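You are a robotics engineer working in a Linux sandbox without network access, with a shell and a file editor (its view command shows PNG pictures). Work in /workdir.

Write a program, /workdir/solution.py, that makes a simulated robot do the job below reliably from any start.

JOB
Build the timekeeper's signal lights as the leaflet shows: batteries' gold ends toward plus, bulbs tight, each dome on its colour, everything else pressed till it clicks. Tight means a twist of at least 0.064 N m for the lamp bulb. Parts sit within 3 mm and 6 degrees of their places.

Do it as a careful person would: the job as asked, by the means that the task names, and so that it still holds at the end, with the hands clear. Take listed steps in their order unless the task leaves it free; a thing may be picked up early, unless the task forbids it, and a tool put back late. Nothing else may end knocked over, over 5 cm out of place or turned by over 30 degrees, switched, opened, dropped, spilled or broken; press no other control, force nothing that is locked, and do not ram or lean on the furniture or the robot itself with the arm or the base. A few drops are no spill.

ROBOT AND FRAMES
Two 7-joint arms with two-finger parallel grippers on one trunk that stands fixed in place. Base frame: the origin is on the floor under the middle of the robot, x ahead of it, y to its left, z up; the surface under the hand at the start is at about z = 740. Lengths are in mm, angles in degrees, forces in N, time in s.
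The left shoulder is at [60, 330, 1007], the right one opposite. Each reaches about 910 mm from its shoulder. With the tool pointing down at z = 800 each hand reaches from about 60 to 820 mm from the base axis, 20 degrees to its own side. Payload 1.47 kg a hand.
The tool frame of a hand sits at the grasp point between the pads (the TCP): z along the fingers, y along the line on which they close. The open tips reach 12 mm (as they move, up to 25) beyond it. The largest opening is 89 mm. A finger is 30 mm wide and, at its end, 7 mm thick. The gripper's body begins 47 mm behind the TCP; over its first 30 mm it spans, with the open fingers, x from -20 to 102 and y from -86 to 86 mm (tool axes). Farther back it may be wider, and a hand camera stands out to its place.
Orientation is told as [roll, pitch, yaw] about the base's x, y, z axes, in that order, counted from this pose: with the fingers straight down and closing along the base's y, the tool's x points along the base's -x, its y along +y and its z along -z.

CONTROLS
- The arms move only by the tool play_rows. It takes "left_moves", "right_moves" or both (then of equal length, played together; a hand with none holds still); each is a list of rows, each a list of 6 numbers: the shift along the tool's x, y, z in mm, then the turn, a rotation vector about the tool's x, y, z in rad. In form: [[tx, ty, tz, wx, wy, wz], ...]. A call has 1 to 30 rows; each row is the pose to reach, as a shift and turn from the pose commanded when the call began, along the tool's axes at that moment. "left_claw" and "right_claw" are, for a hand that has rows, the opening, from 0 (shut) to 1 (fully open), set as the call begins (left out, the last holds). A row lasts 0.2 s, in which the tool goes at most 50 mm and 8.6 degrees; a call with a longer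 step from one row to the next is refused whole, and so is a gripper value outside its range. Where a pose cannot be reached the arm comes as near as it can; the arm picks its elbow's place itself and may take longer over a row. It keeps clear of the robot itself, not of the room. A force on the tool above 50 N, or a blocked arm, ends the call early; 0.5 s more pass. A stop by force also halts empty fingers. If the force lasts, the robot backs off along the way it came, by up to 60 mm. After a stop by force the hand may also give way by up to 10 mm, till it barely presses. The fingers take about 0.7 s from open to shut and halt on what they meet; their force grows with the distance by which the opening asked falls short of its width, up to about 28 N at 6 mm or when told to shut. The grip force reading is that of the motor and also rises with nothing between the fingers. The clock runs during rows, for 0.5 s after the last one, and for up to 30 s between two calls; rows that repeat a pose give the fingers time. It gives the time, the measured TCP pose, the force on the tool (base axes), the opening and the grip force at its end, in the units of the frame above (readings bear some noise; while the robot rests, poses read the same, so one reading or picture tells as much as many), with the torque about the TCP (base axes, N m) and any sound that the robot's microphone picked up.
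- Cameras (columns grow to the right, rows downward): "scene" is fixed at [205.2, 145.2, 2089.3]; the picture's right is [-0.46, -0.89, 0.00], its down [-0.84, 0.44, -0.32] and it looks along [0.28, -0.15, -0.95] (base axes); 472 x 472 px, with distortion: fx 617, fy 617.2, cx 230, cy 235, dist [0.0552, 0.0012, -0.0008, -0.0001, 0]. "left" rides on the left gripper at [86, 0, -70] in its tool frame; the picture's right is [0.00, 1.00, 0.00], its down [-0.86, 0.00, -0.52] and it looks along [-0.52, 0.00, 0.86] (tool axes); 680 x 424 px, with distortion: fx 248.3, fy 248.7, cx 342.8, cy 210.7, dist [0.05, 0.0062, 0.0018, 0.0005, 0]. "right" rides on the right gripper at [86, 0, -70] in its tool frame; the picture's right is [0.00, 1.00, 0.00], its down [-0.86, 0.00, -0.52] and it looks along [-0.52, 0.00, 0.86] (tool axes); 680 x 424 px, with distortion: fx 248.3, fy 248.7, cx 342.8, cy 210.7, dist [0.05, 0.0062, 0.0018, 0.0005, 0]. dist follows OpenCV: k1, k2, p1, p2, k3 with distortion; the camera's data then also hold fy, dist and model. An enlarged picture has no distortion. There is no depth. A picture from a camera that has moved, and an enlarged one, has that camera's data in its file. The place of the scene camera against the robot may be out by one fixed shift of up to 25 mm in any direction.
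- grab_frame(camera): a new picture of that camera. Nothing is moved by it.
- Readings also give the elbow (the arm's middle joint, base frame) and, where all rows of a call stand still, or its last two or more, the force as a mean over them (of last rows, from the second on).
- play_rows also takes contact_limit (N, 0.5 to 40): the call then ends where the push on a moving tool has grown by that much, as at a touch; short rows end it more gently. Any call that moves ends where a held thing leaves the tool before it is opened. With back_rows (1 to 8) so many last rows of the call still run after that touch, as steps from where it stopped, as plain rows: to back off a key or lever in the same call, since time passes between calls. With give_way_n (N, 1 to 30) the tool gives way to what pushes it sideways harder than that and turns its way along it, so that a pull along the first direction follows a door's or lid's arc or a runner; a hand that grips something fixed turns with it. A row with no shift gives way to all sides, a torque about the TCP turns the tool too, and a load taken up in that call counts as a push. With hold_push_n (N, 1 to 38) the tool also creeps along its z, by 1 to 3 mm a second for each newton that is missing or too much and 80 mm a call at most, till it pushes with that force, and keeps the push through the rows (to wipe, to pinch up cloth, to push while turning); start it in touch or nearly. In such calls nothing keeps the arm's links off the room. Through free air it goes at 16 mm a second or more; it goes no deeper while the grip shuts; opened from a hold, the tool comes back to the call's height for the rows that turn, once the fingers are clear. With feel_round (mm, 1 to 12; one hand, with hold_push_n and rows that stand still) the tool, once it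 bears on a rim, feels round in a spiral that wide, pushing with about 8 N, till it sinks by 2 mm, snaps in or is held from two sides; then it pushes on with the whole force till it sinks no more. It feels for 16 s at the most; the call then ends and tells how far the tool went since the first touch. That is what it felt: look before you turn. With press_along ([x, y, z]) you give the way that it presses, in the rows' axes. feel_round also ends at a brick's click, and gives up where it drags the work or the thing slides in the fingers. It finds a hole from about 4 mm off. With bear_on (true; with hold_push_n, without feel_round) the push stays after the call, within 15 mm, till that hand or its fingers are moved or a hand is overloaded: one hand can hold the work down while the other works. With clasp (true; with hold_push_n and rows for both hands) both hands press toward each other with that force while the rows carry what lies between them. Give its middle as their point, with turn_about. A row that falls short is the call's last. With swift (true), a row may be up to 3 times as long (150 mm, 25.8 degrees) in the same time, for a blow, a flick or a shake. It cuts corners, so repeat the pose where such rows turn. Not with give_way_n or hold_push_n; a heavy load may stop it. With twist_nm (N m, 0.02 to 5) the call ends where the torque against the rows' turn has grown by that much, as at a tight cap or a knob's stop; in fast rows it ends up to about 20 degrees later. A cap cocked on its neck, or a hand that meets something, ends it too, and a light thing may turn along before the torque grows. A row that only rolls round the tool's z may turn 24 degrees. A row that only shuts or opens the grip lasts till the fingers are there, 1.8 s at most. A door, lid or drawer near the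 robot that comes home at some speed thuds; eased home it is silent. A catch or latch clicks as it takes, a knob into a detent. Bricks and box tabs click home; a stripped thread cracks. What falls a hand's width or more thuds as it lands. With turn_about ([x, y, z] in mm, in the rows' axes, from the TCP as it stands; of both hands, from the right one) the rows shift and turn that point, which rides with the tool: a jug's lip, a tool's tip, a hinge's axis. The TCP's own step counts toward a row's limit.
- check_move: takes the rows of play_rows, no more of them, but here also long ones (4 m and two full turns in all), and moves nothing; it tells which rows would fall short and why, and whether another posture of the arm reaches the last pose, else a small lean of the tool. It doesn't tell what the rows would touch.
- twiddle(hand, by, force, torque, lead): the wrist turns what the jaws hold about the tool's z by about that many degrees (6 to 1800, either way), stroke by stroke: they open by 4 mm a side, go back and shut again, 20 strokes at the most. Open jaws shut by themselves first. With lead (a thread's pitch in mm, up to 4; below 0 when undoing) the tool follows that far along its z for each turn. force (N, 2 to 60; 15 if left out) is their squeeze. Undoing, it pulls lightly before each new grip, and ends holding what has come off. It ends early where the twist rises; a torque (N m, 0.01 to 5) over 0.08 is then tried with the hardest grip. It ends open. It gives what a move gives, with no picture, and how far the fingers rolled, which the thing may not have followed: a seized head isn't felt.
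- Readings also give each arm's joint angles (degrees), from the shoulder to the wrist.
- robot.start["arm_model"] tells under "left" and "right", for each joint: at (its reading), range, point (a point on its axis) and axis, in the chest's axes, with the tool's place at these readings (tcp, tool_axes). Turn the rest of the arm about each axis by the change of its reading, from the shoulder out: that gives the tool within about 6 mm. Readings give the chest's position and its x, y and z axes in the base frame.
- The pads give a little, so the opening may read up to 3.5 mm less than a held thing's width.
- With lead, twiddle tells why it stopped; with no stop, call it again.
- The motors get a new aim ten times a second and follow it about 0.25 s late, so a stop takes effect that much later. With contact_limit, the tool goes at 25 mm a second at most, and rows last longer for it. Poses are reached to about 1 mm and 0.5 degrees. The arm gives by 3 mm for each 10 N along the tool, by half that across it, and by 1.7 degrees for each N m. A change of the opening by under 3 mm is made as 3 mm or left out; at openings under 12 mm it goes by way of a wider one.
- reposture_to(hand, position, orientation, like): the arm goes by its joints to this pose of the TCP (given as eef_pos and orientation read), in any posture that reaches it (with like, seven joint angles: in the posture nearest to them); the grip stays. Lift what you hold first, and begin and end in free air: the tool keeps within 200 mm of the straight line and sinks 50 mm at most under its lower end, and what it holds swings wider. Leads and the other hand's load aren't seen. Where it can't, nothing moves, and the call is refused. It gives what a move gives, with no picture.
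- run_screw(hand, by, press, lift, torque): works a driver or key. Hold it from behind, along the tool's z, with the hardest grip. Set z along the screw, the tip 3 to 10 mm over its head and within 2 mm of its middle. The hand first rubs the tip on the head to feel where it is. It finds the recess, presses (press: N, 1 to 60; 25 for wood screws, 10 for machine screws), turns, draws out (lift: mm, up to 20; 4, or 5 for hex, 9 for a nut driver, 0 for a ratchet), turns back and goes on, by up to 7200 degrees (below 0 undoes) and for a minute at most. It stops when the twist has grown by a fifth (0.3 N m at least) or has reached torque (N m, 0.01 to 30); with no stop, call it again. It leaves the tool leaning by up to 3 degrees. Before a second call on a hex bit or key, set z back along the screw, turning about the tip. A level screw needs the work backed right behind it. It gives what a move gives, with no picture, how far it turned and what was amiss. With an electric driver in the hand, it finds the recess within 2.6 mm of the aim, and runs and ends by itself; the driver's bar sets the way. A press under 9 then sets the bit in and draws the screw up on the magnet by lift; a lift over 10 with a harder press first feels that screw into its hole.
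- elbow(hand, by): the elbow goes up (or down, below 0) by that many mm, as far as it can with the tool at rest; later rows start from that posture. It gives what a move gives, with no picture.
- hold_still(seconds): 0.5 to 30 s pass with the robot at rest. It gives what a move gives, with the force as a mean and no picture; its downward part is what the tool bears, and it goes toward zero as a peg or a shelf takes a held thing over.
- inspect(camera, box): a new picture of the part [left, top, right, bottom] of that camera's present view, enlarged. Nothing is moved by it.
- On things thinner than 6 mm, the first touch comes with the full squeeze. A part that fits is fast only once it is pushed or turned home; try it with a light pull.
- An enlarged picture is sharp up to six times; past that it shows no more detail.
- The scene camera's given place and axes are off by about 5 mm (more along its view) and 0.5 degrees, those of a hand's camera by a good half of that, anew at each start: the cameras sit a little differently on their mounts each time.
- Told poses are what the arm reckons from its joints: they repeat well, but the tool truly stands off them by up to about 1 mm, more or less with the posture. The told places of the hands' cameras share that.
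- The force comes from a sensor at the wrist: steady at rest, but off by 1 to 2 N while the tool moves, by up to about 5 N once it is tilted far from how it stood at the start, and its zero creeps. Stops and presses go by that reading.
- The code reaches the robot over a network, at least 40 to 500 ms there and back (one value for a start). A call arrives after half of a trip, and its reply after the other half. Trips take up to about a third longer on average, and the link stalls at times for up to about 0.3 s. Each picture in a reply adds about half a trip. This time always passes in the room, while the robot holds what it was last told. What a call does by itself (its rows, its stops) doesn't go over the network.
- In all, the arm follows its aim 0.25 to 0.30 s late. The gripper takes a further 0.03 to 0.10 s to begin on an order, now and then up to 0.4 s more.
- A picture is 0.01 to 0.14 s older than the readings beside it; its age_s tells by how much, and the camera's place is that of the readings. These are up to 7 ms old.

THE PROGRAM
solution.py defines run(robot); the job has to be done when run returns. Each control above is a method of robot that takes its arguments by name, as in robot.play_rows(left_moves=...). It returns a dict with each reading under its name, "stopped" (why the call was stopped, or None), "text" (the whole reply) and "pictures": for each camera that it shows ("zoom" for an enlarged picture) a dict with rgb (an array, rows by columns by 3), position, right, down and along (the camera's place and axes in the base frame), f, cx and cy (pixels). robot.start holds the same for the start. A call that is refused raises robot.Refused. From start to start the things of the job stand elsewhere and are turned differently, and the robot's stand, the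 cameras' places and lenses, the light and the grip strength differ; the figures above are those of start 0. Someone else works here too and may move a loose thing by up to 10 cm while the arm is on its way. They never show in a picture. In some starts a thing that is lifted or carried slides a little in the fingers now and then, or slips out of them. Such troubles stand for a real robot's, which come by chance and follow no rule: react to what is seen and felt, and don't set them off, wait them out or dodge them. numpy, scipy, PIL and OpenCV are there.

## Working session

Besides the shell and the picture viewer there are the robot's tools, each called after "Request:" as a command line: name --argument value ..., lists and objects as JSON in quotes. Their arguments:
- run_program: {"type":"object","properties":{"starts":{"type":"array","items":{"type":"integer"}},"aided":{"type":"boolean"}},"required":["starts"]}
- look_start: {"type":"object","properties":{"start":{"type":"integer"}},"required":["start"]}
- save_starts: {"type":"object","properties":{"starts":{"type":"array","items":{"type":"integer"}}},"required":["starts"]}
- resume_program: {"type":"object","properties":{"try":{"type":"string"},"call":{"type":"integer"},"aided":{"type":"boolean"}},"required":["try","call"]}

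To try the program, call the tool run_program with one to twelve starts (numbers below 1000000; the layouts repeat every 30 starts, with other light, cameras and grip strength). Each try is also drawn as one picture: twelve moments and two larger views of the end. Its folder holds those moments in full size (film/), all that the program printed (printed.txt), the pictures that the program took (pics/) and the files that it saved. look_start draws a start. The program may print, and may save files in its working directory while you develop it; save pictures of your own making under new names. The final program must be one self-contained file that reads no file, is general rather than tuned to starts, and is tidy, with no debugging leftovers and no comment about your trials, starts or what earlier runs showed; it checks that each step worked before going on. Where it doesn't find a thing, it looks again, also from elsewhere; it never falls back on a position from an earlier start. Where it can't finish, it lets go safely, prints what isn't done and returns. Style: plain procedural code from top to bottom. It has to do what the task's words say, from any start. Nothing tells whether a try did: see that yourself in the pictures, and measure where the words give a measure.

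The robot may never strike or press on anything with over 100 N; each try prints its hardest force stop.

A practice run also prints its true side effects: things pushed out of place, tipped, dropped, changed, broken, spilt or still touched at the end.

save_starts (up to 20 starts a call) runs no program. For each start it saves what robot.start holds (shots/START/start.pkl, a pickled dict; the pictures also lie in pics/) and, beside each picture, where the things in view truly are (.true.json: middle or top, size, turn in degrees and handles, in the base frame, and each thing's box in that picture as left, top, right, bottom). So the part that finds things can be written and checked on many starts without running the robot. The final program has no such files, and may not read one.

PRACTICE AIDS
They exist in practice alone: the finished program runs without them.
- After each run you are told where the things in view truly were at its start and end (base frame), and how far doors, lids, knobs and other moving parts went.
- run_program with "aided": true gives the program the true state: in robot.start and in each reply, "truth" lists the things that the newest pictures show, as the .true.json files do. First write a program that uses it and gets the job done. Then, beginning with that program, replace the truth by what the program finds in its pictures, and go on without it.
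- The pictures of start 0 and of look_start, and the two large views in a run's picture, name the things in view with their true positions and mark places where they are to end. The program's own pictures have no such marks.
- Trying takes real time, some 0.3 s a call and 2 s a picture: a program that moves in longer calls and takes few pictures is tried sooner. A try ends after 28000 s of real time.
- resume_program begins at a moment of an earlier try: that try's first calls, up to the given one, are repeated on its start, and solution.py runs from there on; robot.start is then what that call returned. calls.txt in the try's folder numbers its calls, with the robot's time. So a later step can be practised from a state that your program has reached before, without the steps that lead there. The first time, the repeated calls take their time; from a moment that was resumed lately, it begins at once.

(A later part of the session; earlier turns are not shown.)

```bash
cd /workdir; cat src/40_camera.py src/50_outline.py src/60_case.py
```

```text
# ---------------------------------------------------------------- cameras

SLANTS = (0, 12, -12, 24, 36, -24)


def corrected(view, correction):
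    """The view with its camera shifted and turned on its mount (mm and degrees, in the tool's axes)."""
    axes = view["tool"][1]
    spin = Rotation.from_rotvec(axes @ np.radians(correction[3:])).as_matrix()
    return dict(view, pose=(view["told"][0] + axes @ correction[:3], spin @ view["told"][1]))


def project(view, points):
    seen = (np.asarray(points, float) - view["pose"][0]) @ view["pose"][1]
    return seen[..., :2] / np.maximum(seen[..., 2:], 1) * view["f"] + view["centre"]


def on_level(view, pixels, height):
    """Where the rays through these pixels meet a level plane."""
    flat = (np.asarray(pixels, float) - view["centre"]) / view["f"]
    rays = np.concatenate([flat, np.ones_like(flat[..., :1])], -1) @ view["pose"][1].T
    return view["pose"][0] + rays * (height - view["pose"][0][2]) / np.minimum(rays[..., 2:], -1e-3)


def as_view(hand, picture):
    told = np.array(picture["position"], float), np.array([picture[k] for k in ("right", "down", "along")], float).T
    view = dict(hand=hand, rgb=np.asarray(picture["rgb"], np.uint8), told=told, tool=tool_pose(hand),
                opening=reading[hand + "_opening"], f=picture["f"], centre=np.array([picture["cx"], picture["cy"]]))
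    return corrected(view, mount[hand])


def enlarged(hand, box):
    return as_view(hand, call("inspect", camera=hand, box=[int(x) for x in box])["pictures"]["zoom"])


def picture_of(hand, points, margin):
    """An enlarged picture that takes in these points and a margin round them."""
    lens = link["lens"][hand]
    pitch = math.radians(CAMERA_PITCH)
    axes = np.array([[0, 1, 0], [-math.cos(pitch), 0, -math.sin(pitch)], [-math.sin(pitch), 0, math.cos(pitch)]]).T
    view = dict(pose=compose(tool_pose(hand), (CAMERA_AT, axes)), f=lens["f"], centre=np.array([lens["cx"], lens["cy"]]))
    points = np.reshape(points, (-1, 3))
    pixels = project(view, points)
    size = np.array(lens["rgb"].shape[1::-1], float)
    spread = np.ptp(pixels, axis=0) + 2 * margin * view["f"] / np.linalg.norm(points.mean(0) - view["pose"][0])
    half = size / 2 * np.clip((spread / size).max(), 0.2, 1)
    middle = np.clip((pixels.min(0) + pixels.max(0)) / 2, half, size - half)
    return enlarged(hand, np.r_[middle - half, middle + half])


def viewing_pose(target, axes, distance):
    """Where a tool with these axes has the target in the clear upper part of its picture."""
    sight = math.radians(CAMERA_PITCH - 12)
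    return target - axes @ (CAMERA_AT + distance * np.array([-math.sin(sight), 0, math.cos(sight)])), axes


def go_to_view(target, hands=HANDS, distance=200.0, headings=range(0, 360, 30), slants=SLANTS, part=None):
    """Brings a hand's camera above a place, with a free line of sight. Tells which hand."""
    trials = [(heading, slant, distance + more) for heading in headings for slant in slants for more in (0, 40, 90)]
    poses = [viewing_pose(target, tilted(heading, CAMERA_PITCH - 12 + slant), far) for heading, slant, far in trials]
    p, R = (np.array(x) for x in zip(*poses))
    sight = unit(p + R @ CAMERA_AT - target)[:, None] * np.arange(30, 160, 15)[:, None] + target
    hidden = np.maximum(22 - distance_to(sight, obstacles(part)).min(1), 0)
    wanted = np.array([abs(slant) * 0.7 + (far - distance) * 0.15 for _, slant, far in trials]) + hidden * 2
    if part and "hollow" in KINDS[part["kind"]]:
        wanted += 100 * np.maximum(0.5 - np.abs(unit(sight[:, 0] - target) @ part["pose"][1][:, 2]), 0)
    costs = []
    for hand in hands:
        joints, cost = inverse(hand, p, R)
        cost[clearance(p, R, riding_points(hand), obstacles()) < 18] = np.inf
        costs.append(cost + wanted + 0.04 * np.abs(joints - reading[hand + "_joint angles"]).sum(1)
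                     + 12 * (link.get("working") not in (None, hand)))
    which, best = np.unravel_index(np.argmin(costs), np.shape(costs))
    if not np.isfinite(costs[which][best]):
        raise Setback("no place to look from")
    travel(hands[which], poses[best])
    return hands[which]


def begin(robot):
    link.update(robot=robot, lens=robot.start["pictures"], working=None, goal=None)
    reading.update({name: value for name, value in robot.start.items() if name.startswith(HANDS)})
    for hand in HANDS:
        read_arm(hand, robot.start)
        aim[hand] = tool_pose(hand)
        mount[hand] = np.zeros(6)


# ---------------------------------------------------------------- colours and outlines

def ramp(values, low, high):
    return np.clip((values - low) / (high - low), 0, 1)


def likeness(view, colour):
    """Per pixel, from 0 to 1, how much it looks like that colour."""
    if "tones" not in view:
        r, g, b = np.log(cv2.GaussianBlur(view["rgb"].astype(np.float32), (0, 0), 0.8) + 12).transpose(2, 0, 1)
        view["tones"] = dict(redness=r - g, blueness=b - g, light=(r + g + b) / 3)
    tones = view["tones"]
    if colour not in tones:
        red, blue, light = tones["redness"], tones["blueness"], tones["light"]
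        rules = {
            "green": lambda: ramp(-red, 0.36, 0.56),
            "red": lambda: ramp(red, 0.12, 0.35) * ramp(red + 1.2 * blue, 0.08, 0.28),
            "amber": lambda: ramp(-red - blue, 0.12, 0.3) * ramp(red, -0.12, 0) * ramp(-blue, 0.2, 0.36),
            "red and gold": lambda: np.maximum(likeness(view, "red"), likeness(view, "amber")),
            "grey": lambda: ramp(red + blue, -0.26, -0.1) * ramp(-np.abs(red - blue), -0.3, -0.16),
            "white": lambda: likeness(view, "grey") * ramp(light, 4.2, 4.9),
            "metal": lambda: ramp(red + blue, -0.34, -0.06) * ramp(red - blue, -0.3, -0.1),
            "blue": lambda: ramp(blue - red, 0.2, 0.3) * ramp(blue, 0.04, 0.12),
            "wood": lambda: ramp(red, 0.08, 0.16) * ramp(-blue, 0.04, 0.12) * ramp(-np.abs(red + blue), -0.26, -0.18),
            "table": lambda: ramp(-red - blue, 0.12, 0.2) * ramp(-np.abs(red + 0.24), -0.22, -0.15),
            "shade": lambda: ramp(-light, -5.6, -3.6),
            "none": lambda: 0 * light,
            "ring": lambda: ramp(np.maximum(red, 0) - blue, -0.1, 0.3),
        }
        tones[colour] = rules[colour]()
    return tones[colour]


def sample(image, pixels):
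    """The image's values at these pixels, and zero outside it."""
    pixels = np.asarray(pixels, np.float32)
    grid = pixels.reshape(len(pixels), -1, 2)
    values = cv2.remap(image, grid, None, cv2.INTER_LINEAR, borderMode=cv2.BORDER_CONSTANT, borderValue=0)
    return values.reshape(pixels.shape[:-1] + image.shape[2:])


def silhouette(view, pose, pieces):
    mask = np.zeros(view["rgb"].shape[:2], np.float32)
    for piece in pieces:
        corners = np.clip(project(view, place(pose, piece)), -5000, 5000)
        cv2.fillConvexPoly(mask, cv2.convexHull(np.round(corners).astype(np.int32)), 1)
    return mask


def unhidden(view):
    """1 where the picture shows the room, 0 where it shows the fingers or ends."""
    if "unhidden" not in view:
        mask = 1 - silhouette(view, view["tool"], hand_pieces(view["opening"])[:4])
        view["unhidden"] = cv2.erode(mask, np.ones((7, 7)), borderType=cv2.BORDER_CONSTANT, borderValue=0)
    return view["unhidden"]


def outline(view, pose, pieces, count=90):
    """Points of a body (in its own frame) that make up its outline, with their outward normals in the picture."""
    hulls, found = [], []
    for piece in pieces:
        pixels = project(view, place(pose, piece))
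        order = cv2.convexHull(pixels.astype(np.float32), returnPoints=False)[:, 0]
        sides = pixels[np.roll(order, -1)] - pixels[order]
        hulls.append((piece[order], pixels[order], unit(sides[:, ::-1] * [1, -1]), np.linalg.norm(sides, axis=1)))
    spacing = sum(hull[3].sum() for hull in hulls) / count
    for hull in hulls:
        corners, _, normals, lengths = hull
        run = np.r_[0, np.cumsum(lengths)]
        at = np.arange(spacing / 2, run[-1], spacing)
        side = np.searchsorted(run, at) - 1
        share = ((at - run[side]) / lengths[side])[:, None]
        points = corners[side] * (1 - share) + corners[(side + 1) % len(corners)] * share
        pixels, free = project(view, place(pose, points)), np.ones(len(at), bool)
        for other in hulls:
            if other is not hull:
                free &= np.sum((pixels[:, None] - other[1]) * other[2], 2).max(1) > 1
        found.append((points[free], normals[side][free]))
    return [np.vstack(x) for x in zip(*found)]


def find_edges(view, pose, pieces, colour, reach, count=90):
    """Looks across a body's outline, that many mm each way, for the edge where its colour ends.

    Gives the outline's points that can be seen, their normals, the pixels of the edges,
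    the edges' weights from 0 to 1, and the picture's mm per pixel.
    """
    points, normals = outline(view, pose, pieces, count)
    pixels = project(view, place(pose, points))
    scale = (place(pose, points.mean(0)) - view["pose"][0]) @ view["pose"][1][:, 2] / view["f"]
    seen = sample(unhidden(view), pixels) > 0.99
    points, normals, pixels = points[seen], normals[seen], pixels[seen]
    if not len(points) or scale <= 0:
        return points[:0], normals[:0], pixels[:0], np.zeros(0), 1.0
    wing = max(4, int(2.4 / scale))
    last = max(3, int(2 * reach / scale))
    offsets = np.arange(-last - wing, last + wing + 1) / 2
    lines = pixels[:, None] + offsets[:, None] * normals[:, None]
    if "smooth" not in view:
        view["smooth"] = cv2.GaussianBlur(view["rgb"].astype(np.float32), (0, 0), 0.8)
    rgb, like = sample(view["smooth"], lines), sample(likeness(view, colour), lines)
    at = np.arange(wing, wing + 2 * last + 1)
    sums = np.cumsum(like, 1)
    step = (sums[:, at - 1] - sums[:, at - wing] - sums[:, at + wing] + sums[:, at + 1]) / (wing - 1)
    sharp = np.linalg.norm(rgb[:, at + 2] - rgb[:, at - 2], axis=2)
    strength = (np.clip(step, 0, 1) + view.get("any_edge", 0.04)) * sharp * sample(unhidden(view), lines[:, at + wing])
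    best = np.argmax(np.sqrt(strength) * (1 - 0.4 * (offsets[at] * 2 / last) ** 2), 1)
    near = (np.abs(at - wing - best[:, None]) <= 3) * strength ** 2 + 1e-9
    shift = (near * offsets[at]).sum(1) / near.sum(1)
    weights = ramp(strength[np.arange(len(best)), best], 0.6, 4)
    return points, normals, pixels + normals * shift[:, None], weights, scale


def nudged(pose, change, axes):
    """A pose shifted along and turned about these axes, by three lengths and three angles."""
    return pose[0] + axes @ change[:3], Rotation.from_rotvec(axes @ np.radians(change[3:])).as_matrix() @ pose[1]


def fit_outline(views, pose, pieces, colour, freedom, reaches=(6, 4, 2.5, 1.5, 1.2), axes=np.eye(3)):
    """Moves a body, by about its freedom in six ways, till its outline lies on the edges in the pictures.

    Gives its pose, the share of the visible outline that lies on edges, and the share that is visible.
    """
    change, freedom = np.zeros(6), np.array(freedom, float)
    for reach in reaches:
        now = nudged(pose, change, axes)
        rows, misses, weights = [], [], []
        for view in views:
            points, normals, edges, weight, scale = find_edges(view, now, pieces, colour, reach)
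            along = [np.sum((edges - project(view, place(nudged(pose, change + step, axes), points))) * normals, 1)
                     for step in np.vstack([np.zeros(6), np.eye(6) * 0.1])]
            misses.append(along[0] * scale)
            rows.append((along[0] - along[1:]).T * scale * 10)
            weights.append(weight)
        J, miss, weight = np.vstack(rows), np.concatenate(misses), np.concatenate(weights)
        if len(miss) < 8:
            return pose, 0.0, 0.0
        step = np.zeros(6)
        for _ in range(4):
            trust = 2 * weight / (1 + ((miss - J @ step) / (reach * 0.3)) ** 2) ** 2
            step = np.linalg.solve(J.T @ (J * trust[:, None]) + np.diag(freedom ** -2),
                                   J.T @ (trust * miss) - change * freedom ** -2)
        change += step
    on_edge = weight * ramp(-np.abs(miss - J @ step), -0.6 - scale * 0.8, -0.3 - scale * 0.4)
    return nudged(pose, change, axes), on_edge.mean(), len(miss) / sum(len(outline(view, now, pieces)[0]) for view in views)


def facing(view, pose):
    """From 1, where a body's top faces the camera, to -1, where its underside does."""
    return unit(view["pose"][0] - pose[0]) @ pose[1][:, 2]


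def outlines_of(kind, view, pose):
    """A part shows by its whole body or, where its walls take on the table's colour, by one face."""
    body, toward = KINDS[kind]["body"], unit(view["pose"][0] - pose[0]) @ pose[1]
    axis = np.abs(pose[1][2]).argmax() if kind == "cover" else 2
    if kind not in ("cover", "reflector") or abs(toward[axis]) < 0.4:
        return [body]
    face = [body[0][body[0][:, axis] * toward[axis] > 0]]
    return [face] if kind == "reflector" and abs(toward[2] * pose[1][2, 2]) > 0.7 else [body, face]


def fit_part(views, part, pose, freedom, **options):
    """Fits a part by whichever of its outlines shows best."""
    return max((fit_outline(views, pose, pieces, part["colour"], freedom, **options)
                for pieces in outlines_of(part["kind"], views[-1], pose)), key=lambda fit: fit[1])


# ---------------------------------------------------------------- finding the case

RINGS = [lathe((DECK, 31.7)) + [x, y, 0] for x, y in SOCKETS.values()]
CHART = np.stack(np.meshgrid(np.arange(150.0, 1050, 2), np.arange(-700.0, 700, 2), indexing="ij"), -1)


def charted(view, image, height):
    """A picture's values on a level plane over the table, in cells of 2 mm."""
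    pixels = project(view, np.dstack([CHART, np.full(CHART.shape[:2], height)]))
    return sample(image * unhidden(view), pixels)


def ring_kernel(inner, outer):
    radius = np.hypot(*np.mgrid[-40:41:2, -40:41:2])
    band = ((radius >= inner) & (radius <= outer)).astype(np.float32)
    return band / band.sum()


def find_case(views):
    """The case's rough pose, from where its three coloured rings line up; None if they do nowhere."""
    kernel = ring_kernel(27.5, 32) - ring_kernel(13, 24) * 0.7 - ring_kernel(35, 39) * 0.7
    scores = {colour: np.max([cv2.filter2D(charted(view, likeness(view, colour), DECK), -1, kernel) for view in views], 0)
              for colour in SOCKETS}
    best = 0.6, None
    for yaw in range(0, 360, 2):
        axes, total = turn(UP, yaw), 0
        for colour, (x, y) in SOCKETS.items():
            shift = np.round(axes[:2, :2] @ [x, y] / 2).astype(int)
            total = total + np.roll(scores[colour], -shift, (0, 1))
        if total.max() > best[0]:
            best = total.max(), (np.r_[CHART[np.unravel_index(total.argmax(), total.shape)], 0], axes)
    return best[1]


def fit_case(views, pose, reaches=(4, 2.5, 1.5, 1.2)):
    return fit_outline(views, pose, RINGS, "ring", (20, 20, 0.01, 0.001, 0.001, 5), reaches)


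def calibrate(views):
    """Corrects the places of the hands' cameras so that all these views agree on the rings."""
    sightings = []
    for view in views:
        pose, _, _ = fit_outline([view], world["case"], RINGS, "ring", (20, 20, 5, 0.001, 0.001, 5), (9, 6, 4, 2.5, 1.5))
        sightings.append((view,) + find_edges(view, pose, RINGS, "ring", 1.2, 150))

    def unpack(x):
        return nudged(world["case"], np.r_[x[:2], 0, 0, 0, x[2]], np.eye(3)), dict(zip(HANDS, x[4:16].reshape(2, 6)))

    def misses(x):
        case, mounts = unpack(x)
        rows = [x[4:16] / np.tile([3, 3, 3, 0.35, 0.35, 0.35], 2), x[3:4] / 0.3, x[16:] / 0.3]
        for (view, points, normals, edges, weights, scale), slack in zip(sightings, x[16:].reshape(-1, 3)):
            pixels = project(corrected(view, mounts[view["hand"]]), place(case, points) + slack)
            miss = np.sum((edges - pixels) * normals, 1) * scale - x[3]
            rows.append(weights * np.arctan(miss / 1.5) * 4)
        return np.concatenate(rows)

    fit = least_squares(misses, np.zeros(16 + 3 * len(views)), loss="soft_l1", f_scale=2)
    world["case"], mounts = unpack(fit.x)
    mount.update(mounts)
    return fit
```

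```bash
cd /workdir; cat src/70_find.py; cat dev/hook.py dev/x_drop.py dev/x_multi.py
```

```text
# ---------------------------------------------------------------- finding the parts

ON_TABLE = (20, 20, 0.3, 0.3, 0.3, 20)
PROPPED = (20, 20, 4, 6, 6, 20)


def resting(spot, heading, rest, level=TABLE):
    """The pose of a part that rests with its top leaning toward a heading."""
    return np.r_[spot[:2], level + rest[2]], turn(UP, heading) @ turn([0, 1, 0], rest[0]) @ turn(UP, rest[1])


def headings_of(kind, rest, step):
    """The headings that make a difference to a resting part."""
    return range(0, 360 if rest[0] % 180 else 180 if kind == "cover" else 1, step)


def is_over_case(spot, margin=0.0):
    return bool((np.abs(place(invert(world["case"]), spot)[:2]) < np.array([130, 78]) + margin).all())


def end_for_end(pose):
    return pose[0], pose[1] @ turn([1, 0, 0], 180)


def hollow_shows(view, kind, pose):
    """The share of the hollow's edge that the picture shows where it would be with that pose."""
    colour, any_edge = ("none", 0.09) if kind == "reflector" else ("shade", 0.0)
    _, on_edge, seen = fit_outline([dict(view, any_edge=any_edge)], pose, [KINDS[kind]["hollow"]], colour,
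                                   (0.6,) * 6, (1.3, 1.1))
    return on_edge if seen > 0.6 else np.nan


def is_reversed(view, kind, pose):
    """Whether the picture shows that a part's ends are the other way round."""
    toward = facing(view, pose)
    if kind == "battery":
        top, bottom = (sample(likeness(view, "amber") - likeness(view, "red"),
                              project(view, place(pose, lathe((end * 17, 9), (end * 20, 9))))).mean() for end in (1, -1))
        return top * (toward > -0.8) < bottom * (toward < 0.8)
    if "hollow" not in KINDS[kind] or abs(toward) < 0.35 or (kind == "reflector" and abs(toward) > 0.975):
        return False
    return hollow_shows(view, kind, end_for_end(pose)) > 0.42 if toward > 0 else hollow_shows(view, kind, pose) < 0.22


def blobs_of(view, colour):
    """The patches of that colour, with their glints and holes filled, whole and parted at their necks.

    Gives for each its mask, and a mask of where the picture can speak against a part that makes the patch.
    """
    pale, per_mm = colour in ("white", "grey"), view["f"] / (view["pose"][0][2] - TABLE)
    mask = (likeness(view, colour) * unhidden(view) > (0.8 if pale else 0.5)).astype(np.uint8)
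    glint = int((3 if pale else 6) * per_mm) | 1
    mask = cv2.morphologyEx(mask, cv2.MORPH_OPEN, np.ones((3, 3)))
    mask = cv2.morphologyEx(mask, cv2.MORPH_CLOSE, cv2.getStructuringElement(cv2.MORPH_ELLIPSE, (glint, glint)))
    for contour in cv2.findContours(mask, cv2.RETR_EXTERNAL, cv2.CHAIN_APPROX_SIMPLE)[0]:
        if cv2.contourArea(contour) < 150:
            continue
        blob = cv2.drawContours(np.zeros_like(mask), [contour], -1, 1, -1)
        yield blob.astype(np.float32), unhidden(view)
        depth = cv2.distanceTransform(blob, cv2.DIST_L2, 5) / per_mm
        owners = max((cv2.distanceTransformWithLabels((depth < neck).astype(np.uint8), cv2.DIST_L2, 5)[1]
                      for neck in (10, 12.5, 15, 18)), key=np.max)
        for owner in range(1, owners.max() + 1) if owners.max() > 1 else ():
            yield (blob * (owners == owner)).astype(np.float32), unhidden(view) * (blob * (owners != owner) == 0)


def overlap(shape, blob):
    common = float(np.vdot(shape, blob))
    return common / (shape.sum() + blob.sum() - common)


def middle_of(mask):
    moments = cv2.moments(mask)
    return np.array([moments["m10"], moments["m01"]]) / max(moments["m00"], 1)


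def body_points(kind, pose):
    return place(pose, np.vstack(KINDS[kind]["body"]))


def is_beside_something(kind, pose):
    """Whether a part is so near to something else that it may be propped up by it."""
    others = [other for other in obstacles() if np.linalg.norm(other[0] - pose[0]) > 20]
    return distance_to(pose[0][None], others, 0)[0] < max(KINDS[kind]["half"]) + 4


def explain_blob(view, blob, telling, kind, colour, level):
    """The resting part that best accounts for a patch: its score and its pose."""
    def scored(pose, pieces, freedom):
        pose, on_edge, seen = fit_outline([view], pose, pieces, colour, freedom)
        return on_edge * overlap(silhouette(view, pose, pieces) * telling, blob) * ramp(seen, 0.4, 0.9), pose, pieces

    best, middle = (0.0, None, None), middle_of(blob)
    for rest in KINDS[kind]["rests"]:
        if kind == "reflector" and rest[0] != 90:
            continue
        rough = resting(on_level(view, middle, level + rest[2]), 0, rest, level)
        for pieces in outlines_of(kind, view, rough)[:1 if kind == "reflector" else 2]:
            spot = on_level(view, middle, place(rough, np.vstack(pieces).mean(0))[2])
            if not 0.4 < silhouette(view, resting(spot, 0, rest, level), pieces).sum() / blob.sum() < 2.2:
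                continue
            guesses = []
            for heading in headings_of(kind, rest, 12):
                p, R = resting(spot, heading, rest, level)
                p += spot - on_level(view, middle_of(silhouette(view, (p, R), pieces) * telling), spot[2])
                guesses.append((overlap(silhouette(view, (p, R), pieces) * telling, blob), heading, (p, R)))
            for share, _, pose in sorted(guesses, reverse=True)[:3]:
                if share > 0.5:
                    score, *fit = scored(pose, pieces, ON_TABLE)
                    score *= 1 if rest is KINDS[kind]["rests"][0] else 0.9
                    best = max(best, (score, *fit), key=lambda fit: fit[0])
    score, pose, pieces = best
    if 0.1 < score < 0.6 and is_beside_something(kind, pose):
        better, propped, _ = scored(pose, pieces, PROPPED)
        if better > score + 0.15 and body_points(kind, propped)[:, 2].min() > TABLE - 3:
            score, pose = better - 0.15, propped
    return score, end_for_end(pose) if score >= 0.3 and is_reversed(view, kind, pose) else pose


def find_reflectors(view, level):
    """Reflectors mirror the table, so they are found by their round rims. Gives scores and poses."""
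    likeness(view, "metal")
    tones, height = view["tones"], level + 16
    field, usable = 0, cv2.erode(charted(view, 1.0, height), np.ones((3, 3))) > 0.99
    for tone, enough in ((tones["light"], 0.05), (tones["redness"] + tones["blueness"], 0.03)):
        slope = np.gradient(charted(view, cv2.GaussianBlur(tone, (0, 0), view["f"] / 500), height))
        slope = slope[0] + 1j * slope[1]
        field = field + slope ** 2 / (np.abs(slope) ** 2 + enough ** 2) * usable / 2
    across, along = np.mgrid[-40:41:2, -40:41:2]
    kernel = ring_kernel(19, 22) * np.exp(2j * np.arctan2(along, across))
    score = cv2.filter2D(field.real, -1, kernel.real) + cv2.filter2D(field.imag, -1, kernel.imag)
    found = []
    for cell in np.argwhere((score == cv2.dilate(score, np.ones((15, 15)))) & (score > 0.14)):
        pose, on_edge, seen = fit_outline([view], resting(CHART[tuple(cell)], 0, (0, 0, 8), level),
                                          [lathe((8, 20.5))], "metal", ON_TABLE, (2.5, 1.5, 1.2))
        inside = project(view, place(pose, lathe((-8, 2), (-8, 5), (-8, 8))))
        painted = sum(sample(likeness(view, colour), inside).mean() for colour in ("red and gold", "green", "wood"))
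        found.append((on_edge * seen * ramp(-painted, -0.6, -0.2) * ramp(score[tuple(cell)], 0, 0.3), pose))
    return [fit for fit in found if fit[0] > 0.48]


def sight(view, sorts, level=TABLE):
    """The parts of these kinds and colours that a picture shows resting at that level, each with a score."""
    found = []
    for kind, colour in sorts:
        fits = [explain_blob(view, *blob, kind, colour, level) for blob in blobs_of(view, colour)]
        for score, pose in fits + (find_reflectors(view, level) if kind == "reflector" else []):
            if score < 0.3 or is_over_case(pose[0]) != (level == DECK):
                continue
            shape = silhouette(view, pose, KINDS[kind]["body"])
            band = (cv2.dilate(shape, np.ones((15, 15))) - cv2.dilate(shape, np.ones((5, 5)))) * unhidden(view)
            ground = np.vdot(band, likeness(view, "table") + likeness(view, "wood")) / band.sum()
            if level == DECK or ground > 0.25:
                found.append(dict(kind=kind, colour=colour, pose=pose, score=score))
    return sorted(found, key=lambda part: -part["score"])


def agreed(sightings):
    """Merges sightings from several pictures, the best supported first, one for each place."""
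    for part in sightings:
        part["support"] = sum(other["score"] ** 2 for other in sightings
                              if (other["kind"], other["colour"]) == (part["kind"], part["colour"])
                              and np.linalg.norm(other["pose"][0] - part["pose"][0]) < 9)
    merged = []
    for part in sorted(sightings, key=lambda part: -part["support"] - part["score"]):
        if all(np.linalg.norm((other["pose"][0] - part["pose"][0])[:2]) > 24 for other in merged):
            merged.append(part)
    return merged


def patches(mask, close, clear):
    """Outlines in mm of the patches of a chart, with gaps and specks of these sizes taken out."""
    mask = cv2.morphologyEx(mask.astype(np.uint8), cv2.MORPH_CLOSE, np.ones((close // 2 | 1,) * 2))
    mask = cv2.morphologyEx(mask, cv2.MORPH_OPEN, np.ones((clear // 2 | 1,) * 2))
    return [CHART[contour[:, 0, 1], contour[:, 0, 0]].astype(np.float32)
            for contour in cv2.findContours(mask, cv2.RETR_EXTERNAL, cv2.CHAIN_APPROX_NONE)[0]]


def find_obstacles(views):
    """Charts the bare table and notes what else stands on it: wooden holders, the leaflet's stand, cloth."""
    def share(colour, height):
        return (sum(charted(view, likeness(view, colour), height) for view in views)
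                / np.maximum(sum(charted(view, 1.0, height) for view in views), 0.5))

    def standing(patch, height):
        middle, size, angle = cv2.minAreaRect(patch)
        return block((np.r_[middle, TABLE + height / 2], turn(UP, angle)), (size[0] / 2 + 2, size[1] / 2 + 2, height / 2))

    world["bare"] = np.max([charted(view, likeness(view, "table"), TABLE) for view in views], 0) > 0.6
    seen = np.max([charted(view, 1.0, TABLE) for view in views], 0)
    world["blocks"] = []
    for patch in patches(share("wood", TABLE + 12) > 0.4, 16, 20):
        length = max(cv2.minAreaRect(patch)[1])
        if length < 220:
            world["blocks"].append(standing(patch, 20 if length > 145 else 10))
    for patch in patches(share("blue", TABLE + 20) > 0.4, 16, 50):
        if not is_over_case(np.r_[patch.mean(0), 0], 30) and abs(patch[:, 1].mean()) > 450:
            world["blocks"].append(standing(patch, 70))
    hidden = (seen > 0.9) & ~world["bare"] & (np.abs(CHART[..., 1]) < 540) & (CHART[..., 0] > 600)
    known = case_blocks() + [piece for part in world["parts"] for piece in part_blocks(part)] + world["blocks"]
    hidden &= distance_to(np.dstack([CHART, np.full(hidden.shape, TABLE + 15)]), known) > 10
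    sheets = [patch for patch in patches(hidden, 10, 30) if np.ptp(patch[:, 1]) > 200]
    if sheets:
        hull = cv2.convexHull(max(sheets, key=cv2.contourArea))
        corners = cv2.approxPolyDP(hull, 7, True)[:, 0]
        ends = np.stack([corners, np.roll(corners, -1, 0)], 1)
        start, end = ends[np.argmax(ends[:, 0, 1] - ends[:, 1, 1])]
        axes = turn(UP, heading_of(end - start) + 90) @ turn([0, 1, 0], 35)
        middle = np.r_[(start + end) / 2, TABLE] + axes @ [90, 0, 162]
        world["blocks"].append(block((middle, axes), (94, np.linalg.norm(end - start) / 2 + 12, 166)))


# ======================= dev hook (not part of the final program)
import pickle, time, os, sys, copy, traceback
np.set_printoptions(precision=1, suppress=True, linewidth=200)
DEV = dict(n=0, truth=[], t0=time.time(), shots=[], step=0, clock=0)
_log = open('log.txt', 'w')
def LOG(*a):
    print(*a, file=_log, flush=True)
NAMES = {'battery': 'battery', 'cover': 'cover', 'cap': 'cap', 'reflector': 'reflector', 'bulb': 'bulb', 'dome': 'dome'}
def _true(part, pose):
    c = [t for t in DEV['truth'] if t['name'].split()[-1] == part['kind']]
    if not c: return None
    return min(c, key=lambda t: np.linalg.norm(pose[0] - t['centre']))
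def _cmp(part, pose):
    t = _true(part, pose)
    return '' if t is None else 'est-true %s tilt %s' % (pose[0] - t['centre'], t.get('tilt'))
_call = call
def call(control, **a):
    who = [f.name for f in traceback.extract_stack()[:-1] if f.name[0] != '_' and f.name not in ('call', 'play', 'move', 'wrapped', 'run', 'carry_out', 'glide', 'reposture')][-2:]
    try:
        r = _call(control, **a)
    except link['robot'].Refused as e:
        LOG('  #%d+ %s REFUSED %s' % (DEV['n'], control, str(e)[:150]), a if control == 'reposture_to' else ''); raise
    DEV['n'] += 1
    if r.get('truth') is not None and r.get('pictures'): DEV['truth'] = r['truth']
    DEV['clock'] = r.get('clock', DEV['clock'])
    if control != 'inspect':
        h = a.get('hand') or ('left' if 'left_moves' in a else 'right')
        extra = [l[:110] for l in r['text'].split('\n') if l.startswith(('heard', 'stopped', 'the ', 'fingers', 'strokes')) or 'reach' in l]
        opts = {k: v for k, v in a.items() if k in ('hold_push_n', 'contact_limit', 'feel_round')}
        if 'twist_nm' in a or 'holds_twist' in who: opts['T'] = reading[h + '_ft_torque']
        LOG('  #%d %.0fs %s %s %s %s F%s op %.1f %s %s J%s' % (DEV['n'], DEV['clock'], '/'.join(who), control[:4], h[0], np.array(reading[h + '_eef_pos']), np.array(reading[h + '_ft_force']), reading[h + '_opening'], opts or '', extra or '', ','.join('%d' % x for x in reading[h + '_joint angles'])))
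        if 'thud' in r['text'] or 'crack' in r['text'] or 'passed its limit' in r['text']: print('  [%d] %s %s' % (DEV['n'], who[-1], extra))
    return r
def _bare(v):
    return dict({k: v[k] for k in ('hand', 'told', 'tool', 'opening', 'f', 'centre', 'pose')}, png=cv2.imencode('.png', v['rgb'])[1])
_enl = enlarged
def enlarged(hand, box):
    v = _enl(hand, box)
    who = [f.name for f in traceback.extract_stack()[:-1] if f.name not in ('wrapped', 'picture_of', 'part_picture')]
    pickle.dump(dict(view=_bare(v), who=who[-1], by=who[-2], n=DEV['n'], truth=DEV['truth'], held=held, parts=world['parts'], case=world['case'], part=DEV.get('part'), step=DEV['step']), open('v%04d.pkl' % DEV['n'], 'wb'))
    return v
def _wrap(name, before=None, after=None):
    f = globals()[name]
    def wrapped(*a, **k):
        b = before(*a, **k) if before else None
        r = f(*a, **k)
        if after: after(r, b, *a, **k)
        return r
    globals()[name] = wrapped
def _fit_after(r, b, views, part, pose, freedom, **k):
    LOG('    fit %s %s d%s rot %.1f edge %.2f seen %.2f %s' % (traceback.extract_stack()[-3].name, part['kind'], (r[0][0] - pose[0]) @ k.get('axes', np.eye(3)), angle_between(r[0][1][:, 2], pose[1][:, 2]), r[1], r[2], _cmp(part, r[0])))
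_wrap('fit_part', None, _fit_after)
def _case_after(r, b, views):
    t = [t for t in DEV['truth'] if t['name'] == 'signal case']
    LOG('    case ok=%s d%s dyaw %.2f' % (r, (world['case'][0] - b[0])[:2], heading_of(b[1].T @ world['case'][1][:, 0])), (world['case'][0] - t[0]['centre'])[:2] if t else '')
_wrap('update_case', lambda views: world['case'], _case_after)
def _plan_after(r, b, part, seat, relays=None):
    if relays is not None: LOG('  PLAN', part['kind'], part['pose'][0], 'cost %.0f' % r['cost'], r['hand'], 'to_seat', r['to_seat'], 'lean %.0f/%.0f' % (angle_between(r['take'][1][:, 2], -UP), angle_between(r['give'][1][:, 2], -UP)), r['goal'][0])
_wrap('plan_transfer', None, _plan_after)
_wrap('height_over', None, lambda r, b, hand, goal: LOG('    height over %.1f' % r))
_wrap('locate', lambda part: DEV.update(part=part))
_wrap('check_in_seat', lambda hand, part: DEV.update(part=part))
_wrap('chart_table', None, lambda r, b, views: LOG('  CHART', [(p['kind'][:3], p['pose'][0][:2].round().tolist(), round(p['score'], 2)) for p in world['parts'] if not p['seat']]))
_wrap('calibrate', None, lambda r, b, views: LOG('  CAL', len(views), mount))
def _step_before(kind, colour, spot):
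    DEV['step'] = STEPS.index((kind, colour, spot))
    LOG('STEP', DEV['step'], kind, colour, 'call', DEV['n'], 'real %.0f' % (time.time() - DEV['t0']))
    pickle.dump(dict(world=world, held=held, aim=aim, arm=arm, mount=mount, reading=reading, working=link['working'], n=DEV['n'], lens={h: {k: link['lens'][h][k] for k in ('f', 'cx', 'cy', 'rgb')} for h in HANDS}), open('state%d.pkl' % DEV['step'], 'wb'))
_wrap('carry_out', _step_before)
_print = print
def print(*a, **k):
    if 'file' not in k:
        _print('[%d/%d]' % (DEV['step'], DEV['n']), *a); _print('!!!', *a, file=_log, flush=True)
    else: _print(*a, **k)
_run = run
def run(robot):
    if 'RESUME' in globals():
        st = pickle.load(open('/workdir/runs/%s/state%d.pkl' % RESUME[:2], 'rb'))
        for k in ('world', 'held', 'aim', 'arm', 'mount', 'reading'): globals()[k].update(st[k])
        link.update(robot=robot, lens=st['lens'], working=st['working'], goal=None); DEV['n'] = st['n']
        for step in STEPS[RESUME[1]:RESUME[2]]: carry_out(*step)
    else: _run(robot)
    print('end clock %.0f real %.0f' % (DEV['clock'], time.time() - DEV['t0']))

# drop injection: every part is let go once, 50 to 115 mm over where it lay
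def inject(probability, seed):
    rng, done = np.random.default_rng(seed), set()
    def after(r, b, part, plan, top_view):
        if DEV['step'] in done: return
        done.add(DEV['step'])
        if rng.random() > probability: return
        hand = plan['hand']; more = rng.choice([8, 15, 40, 65])
        move(hand, raised(aim[hand], more), step=12, rest=0)
        play(hand, [raised(aim[hand], 3 * k) for k in range(1, 5)], width_of(part) + 6)
        play(hand, [aim[hand]] * 3, 0)
        print('INJECTED drop of', part['kind'], 'from', 50 + more, 'at', part['pose'][0])
        check_grip(hand)
    _wrap('take', None, after)

def layout_of(robot):
    return min(range(30), key=lambda s: np.linalg.norm(np.subtract(pickle.load(open('/workdir/shots/%d/start.pkl' % s, 'rb'))['left_eef_pos'], robot.start['left_eef_pos'])))
def shoot(part):
    views = []
    h = heading_of(part['pose'][1][:, 2]) if abs(part['pose'][1][2, 2]) < 0.9 else 0
    for dist, headings, slants in ((380, range(0, 360, 30), (0, 12)), (200, (h - 20, h, h + 20), (24, 36)), (200, (h + 160, h + 180, h + 200), (24, 36)), (200, range(0, 360, 30), (0,))):
        try: hand = go_to_view(part['pose'][0], [link['working']], dist, headings, slants, part)
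        except Setback as e: print(e); continue
        views.append(picture_of(hand, part['pose'][0], 55 + max(KINDS[part['kind']]['half'])) if dist < 300 else enlarged(hand, [124, 0, 560, 272]))
    t = _true(part, part['pose'])
    print(part['kind'], 'believed', part['pose'][0], 'tilt %.0f' % angle_between(part['pose'][1][:, 2], UP), 'true', t and (t['centre'], t['tilt'], t['yaw']), 'h %.0f' % h)
    if t: part['pose'] = np.r_[t['centre'][:2], part['pose'][0][2]], part['pose'][1]
    return views[-1]
def x_cover(rests):
    global fit_part, is_reversed
    part = loose_parts('cover', 'white')[0]
    top = locate(part)
    keep = fit_part, is_reversed
    fit_part = lambda views, part, pose, freedom, **k: (pose, 1, 1)
    is_reversed = lambda *a: False
    for rest in rests:
        takes, best = grip_options(part, part['pose'], 0.3), dict(cost=np.inf)
        for spot in free_spots(part):
            for heading in range(0, 360, 45):
                goal = resting(spot, heading, rest)
                plan = best_transfer(takes, grip_options(part, goal, 0.3))
                if plan['cost'] < best['cost']: best = dict(plan, goal=goal)
        print(rest, 'cost', best['cost'], *([] if 'goal' not in best else [angle_between(best[k][1][:, 2], -UP) for k in ('take', 'give')]))
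        if 'goal' not in best: break
        take(part, best, top)
        lay_down(best['hand'], best['goal'], best['give'][1])
        top = shoot(part)
    fit_part, is_reversed = keep
_full = run
def run(robot):
    s = layout_of(robot); print('layout', s, os.getcwd())
    if s in DROPS:
        inject(1.0, s); return _full(robot)
    if s not in SPECIAL: return _full(robot)
    begin(robot); get_bearings()
    try: SPECIAL[s]()
    except Setback as e: print('SETBACK', e)
```

```bash
cd /workdir; for d in runs/021_start*; do echo "== $d"; cat $d/printed.txt | cut -c1-200; done; ls runs/021_start22 | head -30
```

```text
== runs/021_start15
[12/473] Setback: a pose is out of reach
[12/519] end clock 1112 real 1212
== runs/021_start16
[12/491] end clock 1088 real 1167
== runs/021_start17
[12/463] end clock 905 real 1034
== runs/021_start18
[0/41] Setback: the battery is not between the fingers
[12/532] end clock 1061 real 1204
== runs/021_start19
[12/501] end clock 1048 real 1182
== runs/021_start20
[12/517] end clock 1079 real 1201
== runs/021_start21
[5/198] Setback: a pose is out of reach
[11/484] Setback: the dome has slipped out
[12/584] end clock 1162 real 1293
== runs/021_start22
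[8/320] Setback: the bulb does not go into its seat
[12/560] end clock 1199 real 1357
== runs/021_start23
[12/468] end clock 966 real 1130
== runs/021_start24
[2/101] Setback: the cover is not between the fingers
[7/255] Setback: the bulb sits too badly in the fingers
[12/497] end clock 1120 real 1260
calls.txt
film
film.png
log.txt
pics
printed.txt
solution.py
state0.pkl
state1.pkl
state10.pkl
state11.pkl
state12.pkl
state2.pkl
state3.pkl
state4.pkl
state5.pkl
state6.pkl
state7.pkl
state8.pkl
state9.pkl
v0004.pkl
v0006.pkl
v0008.pkl
v0012.pkl
v0014.pkl
v0016.pkl
v0018.pkl
v0020.pkl
v0022.pkl
v0029.pkl
```

```bash
cd /workdir; grep -n -B28 -A6 '!!!' runs/021_start22/log.txt | cut -c1-230 | head -90
```

```text
558-    fit fit_in_hand bulb d[ 0.1 -0.  -0.2] rot 0.0 edge 0.48 seen 1.00 est-true [ 0.8  0.2 -8.1] tilt 2
559-    fit fit_in_hand bulb d[-0.  -0.5  0.3] rot 0.0 edge 0.52 seen 1.00 est-true [-1.8 -0.9  8.2] tilt 2
560-    fit fit_in_hand bulb d[-2.3 -0.1 -0.1] rot 1.9 edge 0.82 seen 1.00 est-true [-2.6 -1.7  2.9] tilt 2
561-    fit fit_in_hand bulb d[-0.1 -0.3 -0.6] rot 0.6 edge 0.45 seen 1.00 est-true [-1.6 -1.   4.9] tilt 2
562-    fit fit_in_hand bulb d[-4.3  0.1 -1. ] rot 2.8 edge 0.83 seen 1.00 est-true [-4.3 -2.9  2.1] tilt 2
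563-    fit fit_in_hand bulb d[ 1.4 -0.4  0.8] rot 1.0 edge 0.45 seen 1.00 est-true [0.1 0.1 5. ] tilt 2
564-    fit fit_in_hand bulb d[-1.3 -0.1 -2.5] rot 1.5 edge 0.74 seen 1.00 est-true [-2.6 -1.7 -0.6] tilt 2
565-    fit fit_in_hand bulb d[ 2.3 -0.1  0.5] rot 0.5 edge 0.76 seen 1.00 est-true [ 1.5  0.6 -0.1] tilt 2
566-  #314 634s set_in_seat/line_up play r [593.1 -74.5 862.3] F[-0.8 -0.8 -1.7] op 28.1   J12,20,11,135,-6,-20,-1
567-    case ok=True d[-0.2 -0.1] dyaw -0.02 [-1.2  0.8]
568-    fit fit_in_hand bulb d[-0.  0.  0.] rot 0.0 edge 0.76 seen 1.00 est-true [-1.4 -0.3  3.9] tilt 1
569-    fit fit_in_hand bulb d[ 0.2 -0.  -0.4] rot 0.0 edge 0.79 seen 1.00 est-true [-1.   0.   0.4] tilt 1
570-    fit fit_in_hand bulb d[ 0.1 -0.2 -0.2] rot 0.0 edge 0.56 seen 1.00 est-true [-0.4  0.5 -3.8] tilt 1
571-    fit fit_in_hand bulb d[-0.   0.1 -0.2] rot 0.0 edge 0.46 seen 1.00 est-true [ 0.4  0.7 -8.8] tilt 1
572-    fit fit_in_hand bulb d[ 0.  -0.1  0. ] rot 0.0 edge 0.61 seen 1.00 est-true [-2.  -0.6  7.8] tilt 1
573-    fit fit_in_hand bulb d[-2.1  0.1 -0.8] rot 1.0 edge 0.81 seen 1.00 est-true [-3.1 -1.4  3. ] tilt 1
574-    fit fit_in_hand bulb d[1.1 0.  1.7] rot 0.7 edge 0.78 seen 1.00 est-true [0.3 0.7 3.5] tilt 1
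575-    fit fit_in_hand bulb d[-2.   0.3 -2.2] rot 2.1 edge 0.63 seen 1.00 est-true [-3.9 -2.   4. ] tilt 1
576-    fit fit_in_hand bulb d[ 0.3 -0.   0.3] rot 0.1 edge 0.47 seen 1.00 est-true [-1.1 -0.1  3.9] tilt 1
577-    fit fit_in_hand bulb d[-0.7  0.2 -1.1] rot 1.3 edge 0.46 seen 1.00 est-true [-1.5 -0.6 -1.7] tilt 1
578-    fit fit_in_hand bulb d[2.5 0.  0.2] rot 0.4 edge 0.68 seen 1.00 est-true [ 1.1  1.1 -0.4] tilt 1
579-  #317 636s set_in_seat/line_up play r [593.1 -74.4 862.3] F[-0.9 -0.6 -1.4] op 28.1   J12,20,11,135,-6,-20,-1
580-  #318 640s bring/set_in_seat play r [593.2 -75.2 844.2] F[-1.2 -0.9 -1.4] op 28.1 {'contact_limit': 5} ['stopped in row 15 (right hand): the force on the tool changed by as much as was asked; the commanded pose now '] J13,23,
581-    height over 13.8
582-  #319 648s bring/set_in_seat play r [592.7 -75.2 839.5] F[-0.5 -0.8 -0.3] op 28.1 {'hold_push_n': 12, 'feel_round': 4} ['the right tool went since the first touch: [-0.3, -0.3, -4.9]', 'stopped in row 5 (right hand): it sank 
583-    height over 9.1
584-    height over 9.1
585-  #320 650s bring/set_in_seat play r [593.4 -75.3 882.3] F[-0.8 -0.7 -1.5] op 28.1   J10,17,12,135,-7,-17,0
586:!!! Setback: the bulb does not go into its seat
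587-  #321 651s <module>/recover play r [593.2 -75.  900.2] F[-0.7 -0.8 -1.7] op 28.1   J8,15,15,135,-9,-14,1
588-  #322 653s put_aside/travel repo r [593.1 -74.6 950. ] F[-0.9 -0.6 -1.3] op 28.1   J-10,9,33,133,-14,-6,5
589-  #323 655s put_aside/travel repo r [498.9 -31.8 894.1] F[-0.1 -0.3 -0.6] op 28.1   J17,12,17,117,-6,44,3
590-  #324 657s put_aside/travel repo r [331.6 -27.1 950.5] F[ 0.6 -0.3  0.7] op 28.1   J45,14,2,100,0,95,2
591-  #325 658s put_aside/travel repo r [331.9 -27.6 811.9] F[ 0.5 -0.5  0.8] op 28.1   J44,25,3,110,0,75,3
592-  #326 663s recover/put_aside play r [331.7 -27.6 772.9] F[ 0.7 -0.3  0.8] op 28.1 {'contact_limit': 4} ['stopped in row 19 (right hand): the force on the tool changed by as much as was asked; the commanded pose now '] J46,29,
--
959-    fit fit_in_hand dome d[-0.8 -0.  -0.8] rot 2.3 edge 0.74 seen 1.00 est-true [-2.   0.3 -0.1] tilt 1
960-    fit fit_in_hand dome d[ 1.3 -0.2  1.3] rot 0.0 edge 0.72 seen 1.00 est-true [0.7 1.1 0.7] tilt 1
961-    fit fit_in_hand dome d[-1.1 -0.1 -1.5] rot 5.4 edge 0.48 seen 1.00 est-true [-2.8  0.1 -0. ] tilt 1
962-    fit fit_in_hand dome d[ 2.8 -0.3  1.6] rot 2.8 edge 0.72 seen 1.00 est-true [1.6 1.5 1.8] tilt 1
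963-    fit fit_in_hand dome d[ 3.1 -0.1 -4. ] rot 3.5 edge 0.74 seen 1.00 est-true [-1.6  0.5 -1. ] tilt 1
964-    fit fit_in_hand dome d[ 5.2 -0.  -1.4] rot 0.7 edge 0.78 seen 1.00 est-true [ 1.7  1.2 -0.5] tilt 1
965-  #541 1152s set_in_seat/line_up play r [ 590.2 -153.4  889.6] F[-0.5 -0.8 -1.2] op 53.8   J22,20,0,145,8,-46,-2
966-  #542 1157s bring/set_in_seat play r [ 590.4 -153.6  823.5] F[-0.4 -1.1 -1.2] op 53.8 {'contact_limit': 5} ['stopped in row 23 (right hand): the force on the tool changed by as much as was asked; the commanded pose now '] J21
967-    height over 4.5
968-  #543 1167s bring/set_in_seat play r [ 588.6 -155.5  819.6] F[-1.4 -0.8  1.3] op 53.8 {'hold_push_n': 12, 'feel_round': 4} ['the right tool went since the first touch: [-1.8, -1.7, -3.1]', 'stopped in row 5 (right hand): it s
969-    height over 1.6
970-  #544 1169s set_in_seat/let_go play r [ 588.6 -155.1  818.9] F[-0.5 -1.1 -1. ] op 67.9   J21,38,0,141,7,-63,0
971-  #545 1171s set_in_seat/let_go play r [ 588.9 -155.9  863.5] F[-0.4 -1.4 -1.3] op 67.9   J21,29,0,144,8,-57,0
972-  #546 1172s press_home/set_opening play r [ 589.  -155.9  863.5] F[-0.4 -1.2 -1.2] op 71.4   J21,29,0,144,8,-57,0
973-  #547 1174s press_home/travel repo r [ 589.1 -156.2  950.4] F[-0.3 -1.  -1.2] op 71.4   J22,11,0,147,11,-42,-3
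974-  #548 1176s press_home/travel repo r [ 640.9 -114.6  910.7] F[-0.2 -0.9 -0.8] op 71.4   J22,16,-2,120,7,11,-1
975-  #549 1178s press_home/travel repo r [ 605.4 -149.9  950.5] F[ 0.7 -0.5 -0.5] op 71.4   J18,20,0,92,0,66,2
976-  #550 1179s press_home/travel repo r [ 604.7 -150.1  919.9] F[ 0.6 -0.4 -0.5] op 71.4   J18,22,0,95,0,62,2
977-    case ok=True d[ 0.  -0.4] dyaw -0.07 [-1.1  0.2]
978-    fit shows_in_seat dome d[ 0.5 -0.1  0.7] rot 0.1 edge 0.97 seen 0.53 est-true [0.6 0.8 1.2] tilt 0
979-  #553 1182s <module>/press_home play r [ 604.8 -149.8  886.1] F[ 0.5 -0.7 -0.1] op 0.0   J18,24,0,98,0,57,2
980-  #554 1186s <module>/press_home play r [ 605.5 -149.8  871.1] F[ 0.2 -0.7  0.5] op 0.0 {'contact_limit': 5} ['stopped in row 13 (right hand): the force on the tool changed by as much as was asked; the commanded pose now '] J1
981-  #555 1188s <module>/press_home play r [ 607.3 -149.1  870.7] F[-1.9 -1.4 14.7] op 0.0 {'hold_push_n': 15}  J18,25,0,99,0,54,3
982-  #556 1191s <module>/press_home play r [ 604.4 -150.   869.5] F[-0.9 -0.4 25.1] op 0.0 {'hold_push_n': 27} ['heard: snap'] J18,24,0,101,0,52,3
983-  #557 1193s press_home/ease_off play r [ 600.3 -151.3  869.6] F[1.2 0.3 2. ] op 0.0 {'hold_push_n': 1.5}  J18,24,0,100,0,54,3
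984-  #558 1195s <module>/press_home play r [ 599.8 -151.4  908.7] F[ 0.3 -0.6 -0.3] op 0.0   J18,22,0,97,0,60,3
985-  #559 1196s <module>/recover play r [ 599.4 -151.7  918.7] F[ 0.6 -0.5 -0.3] op 0.0   J18,21,0,97,0,61,3
986-  #560 1199s park/travel repo r [ 229.9 -620.1 1030.1] F[ 0.3 -0.7 -0.3] op 0.0   J-60,-27,0,132,0,75,0
987:!!! end clock 1199 real 1357
```

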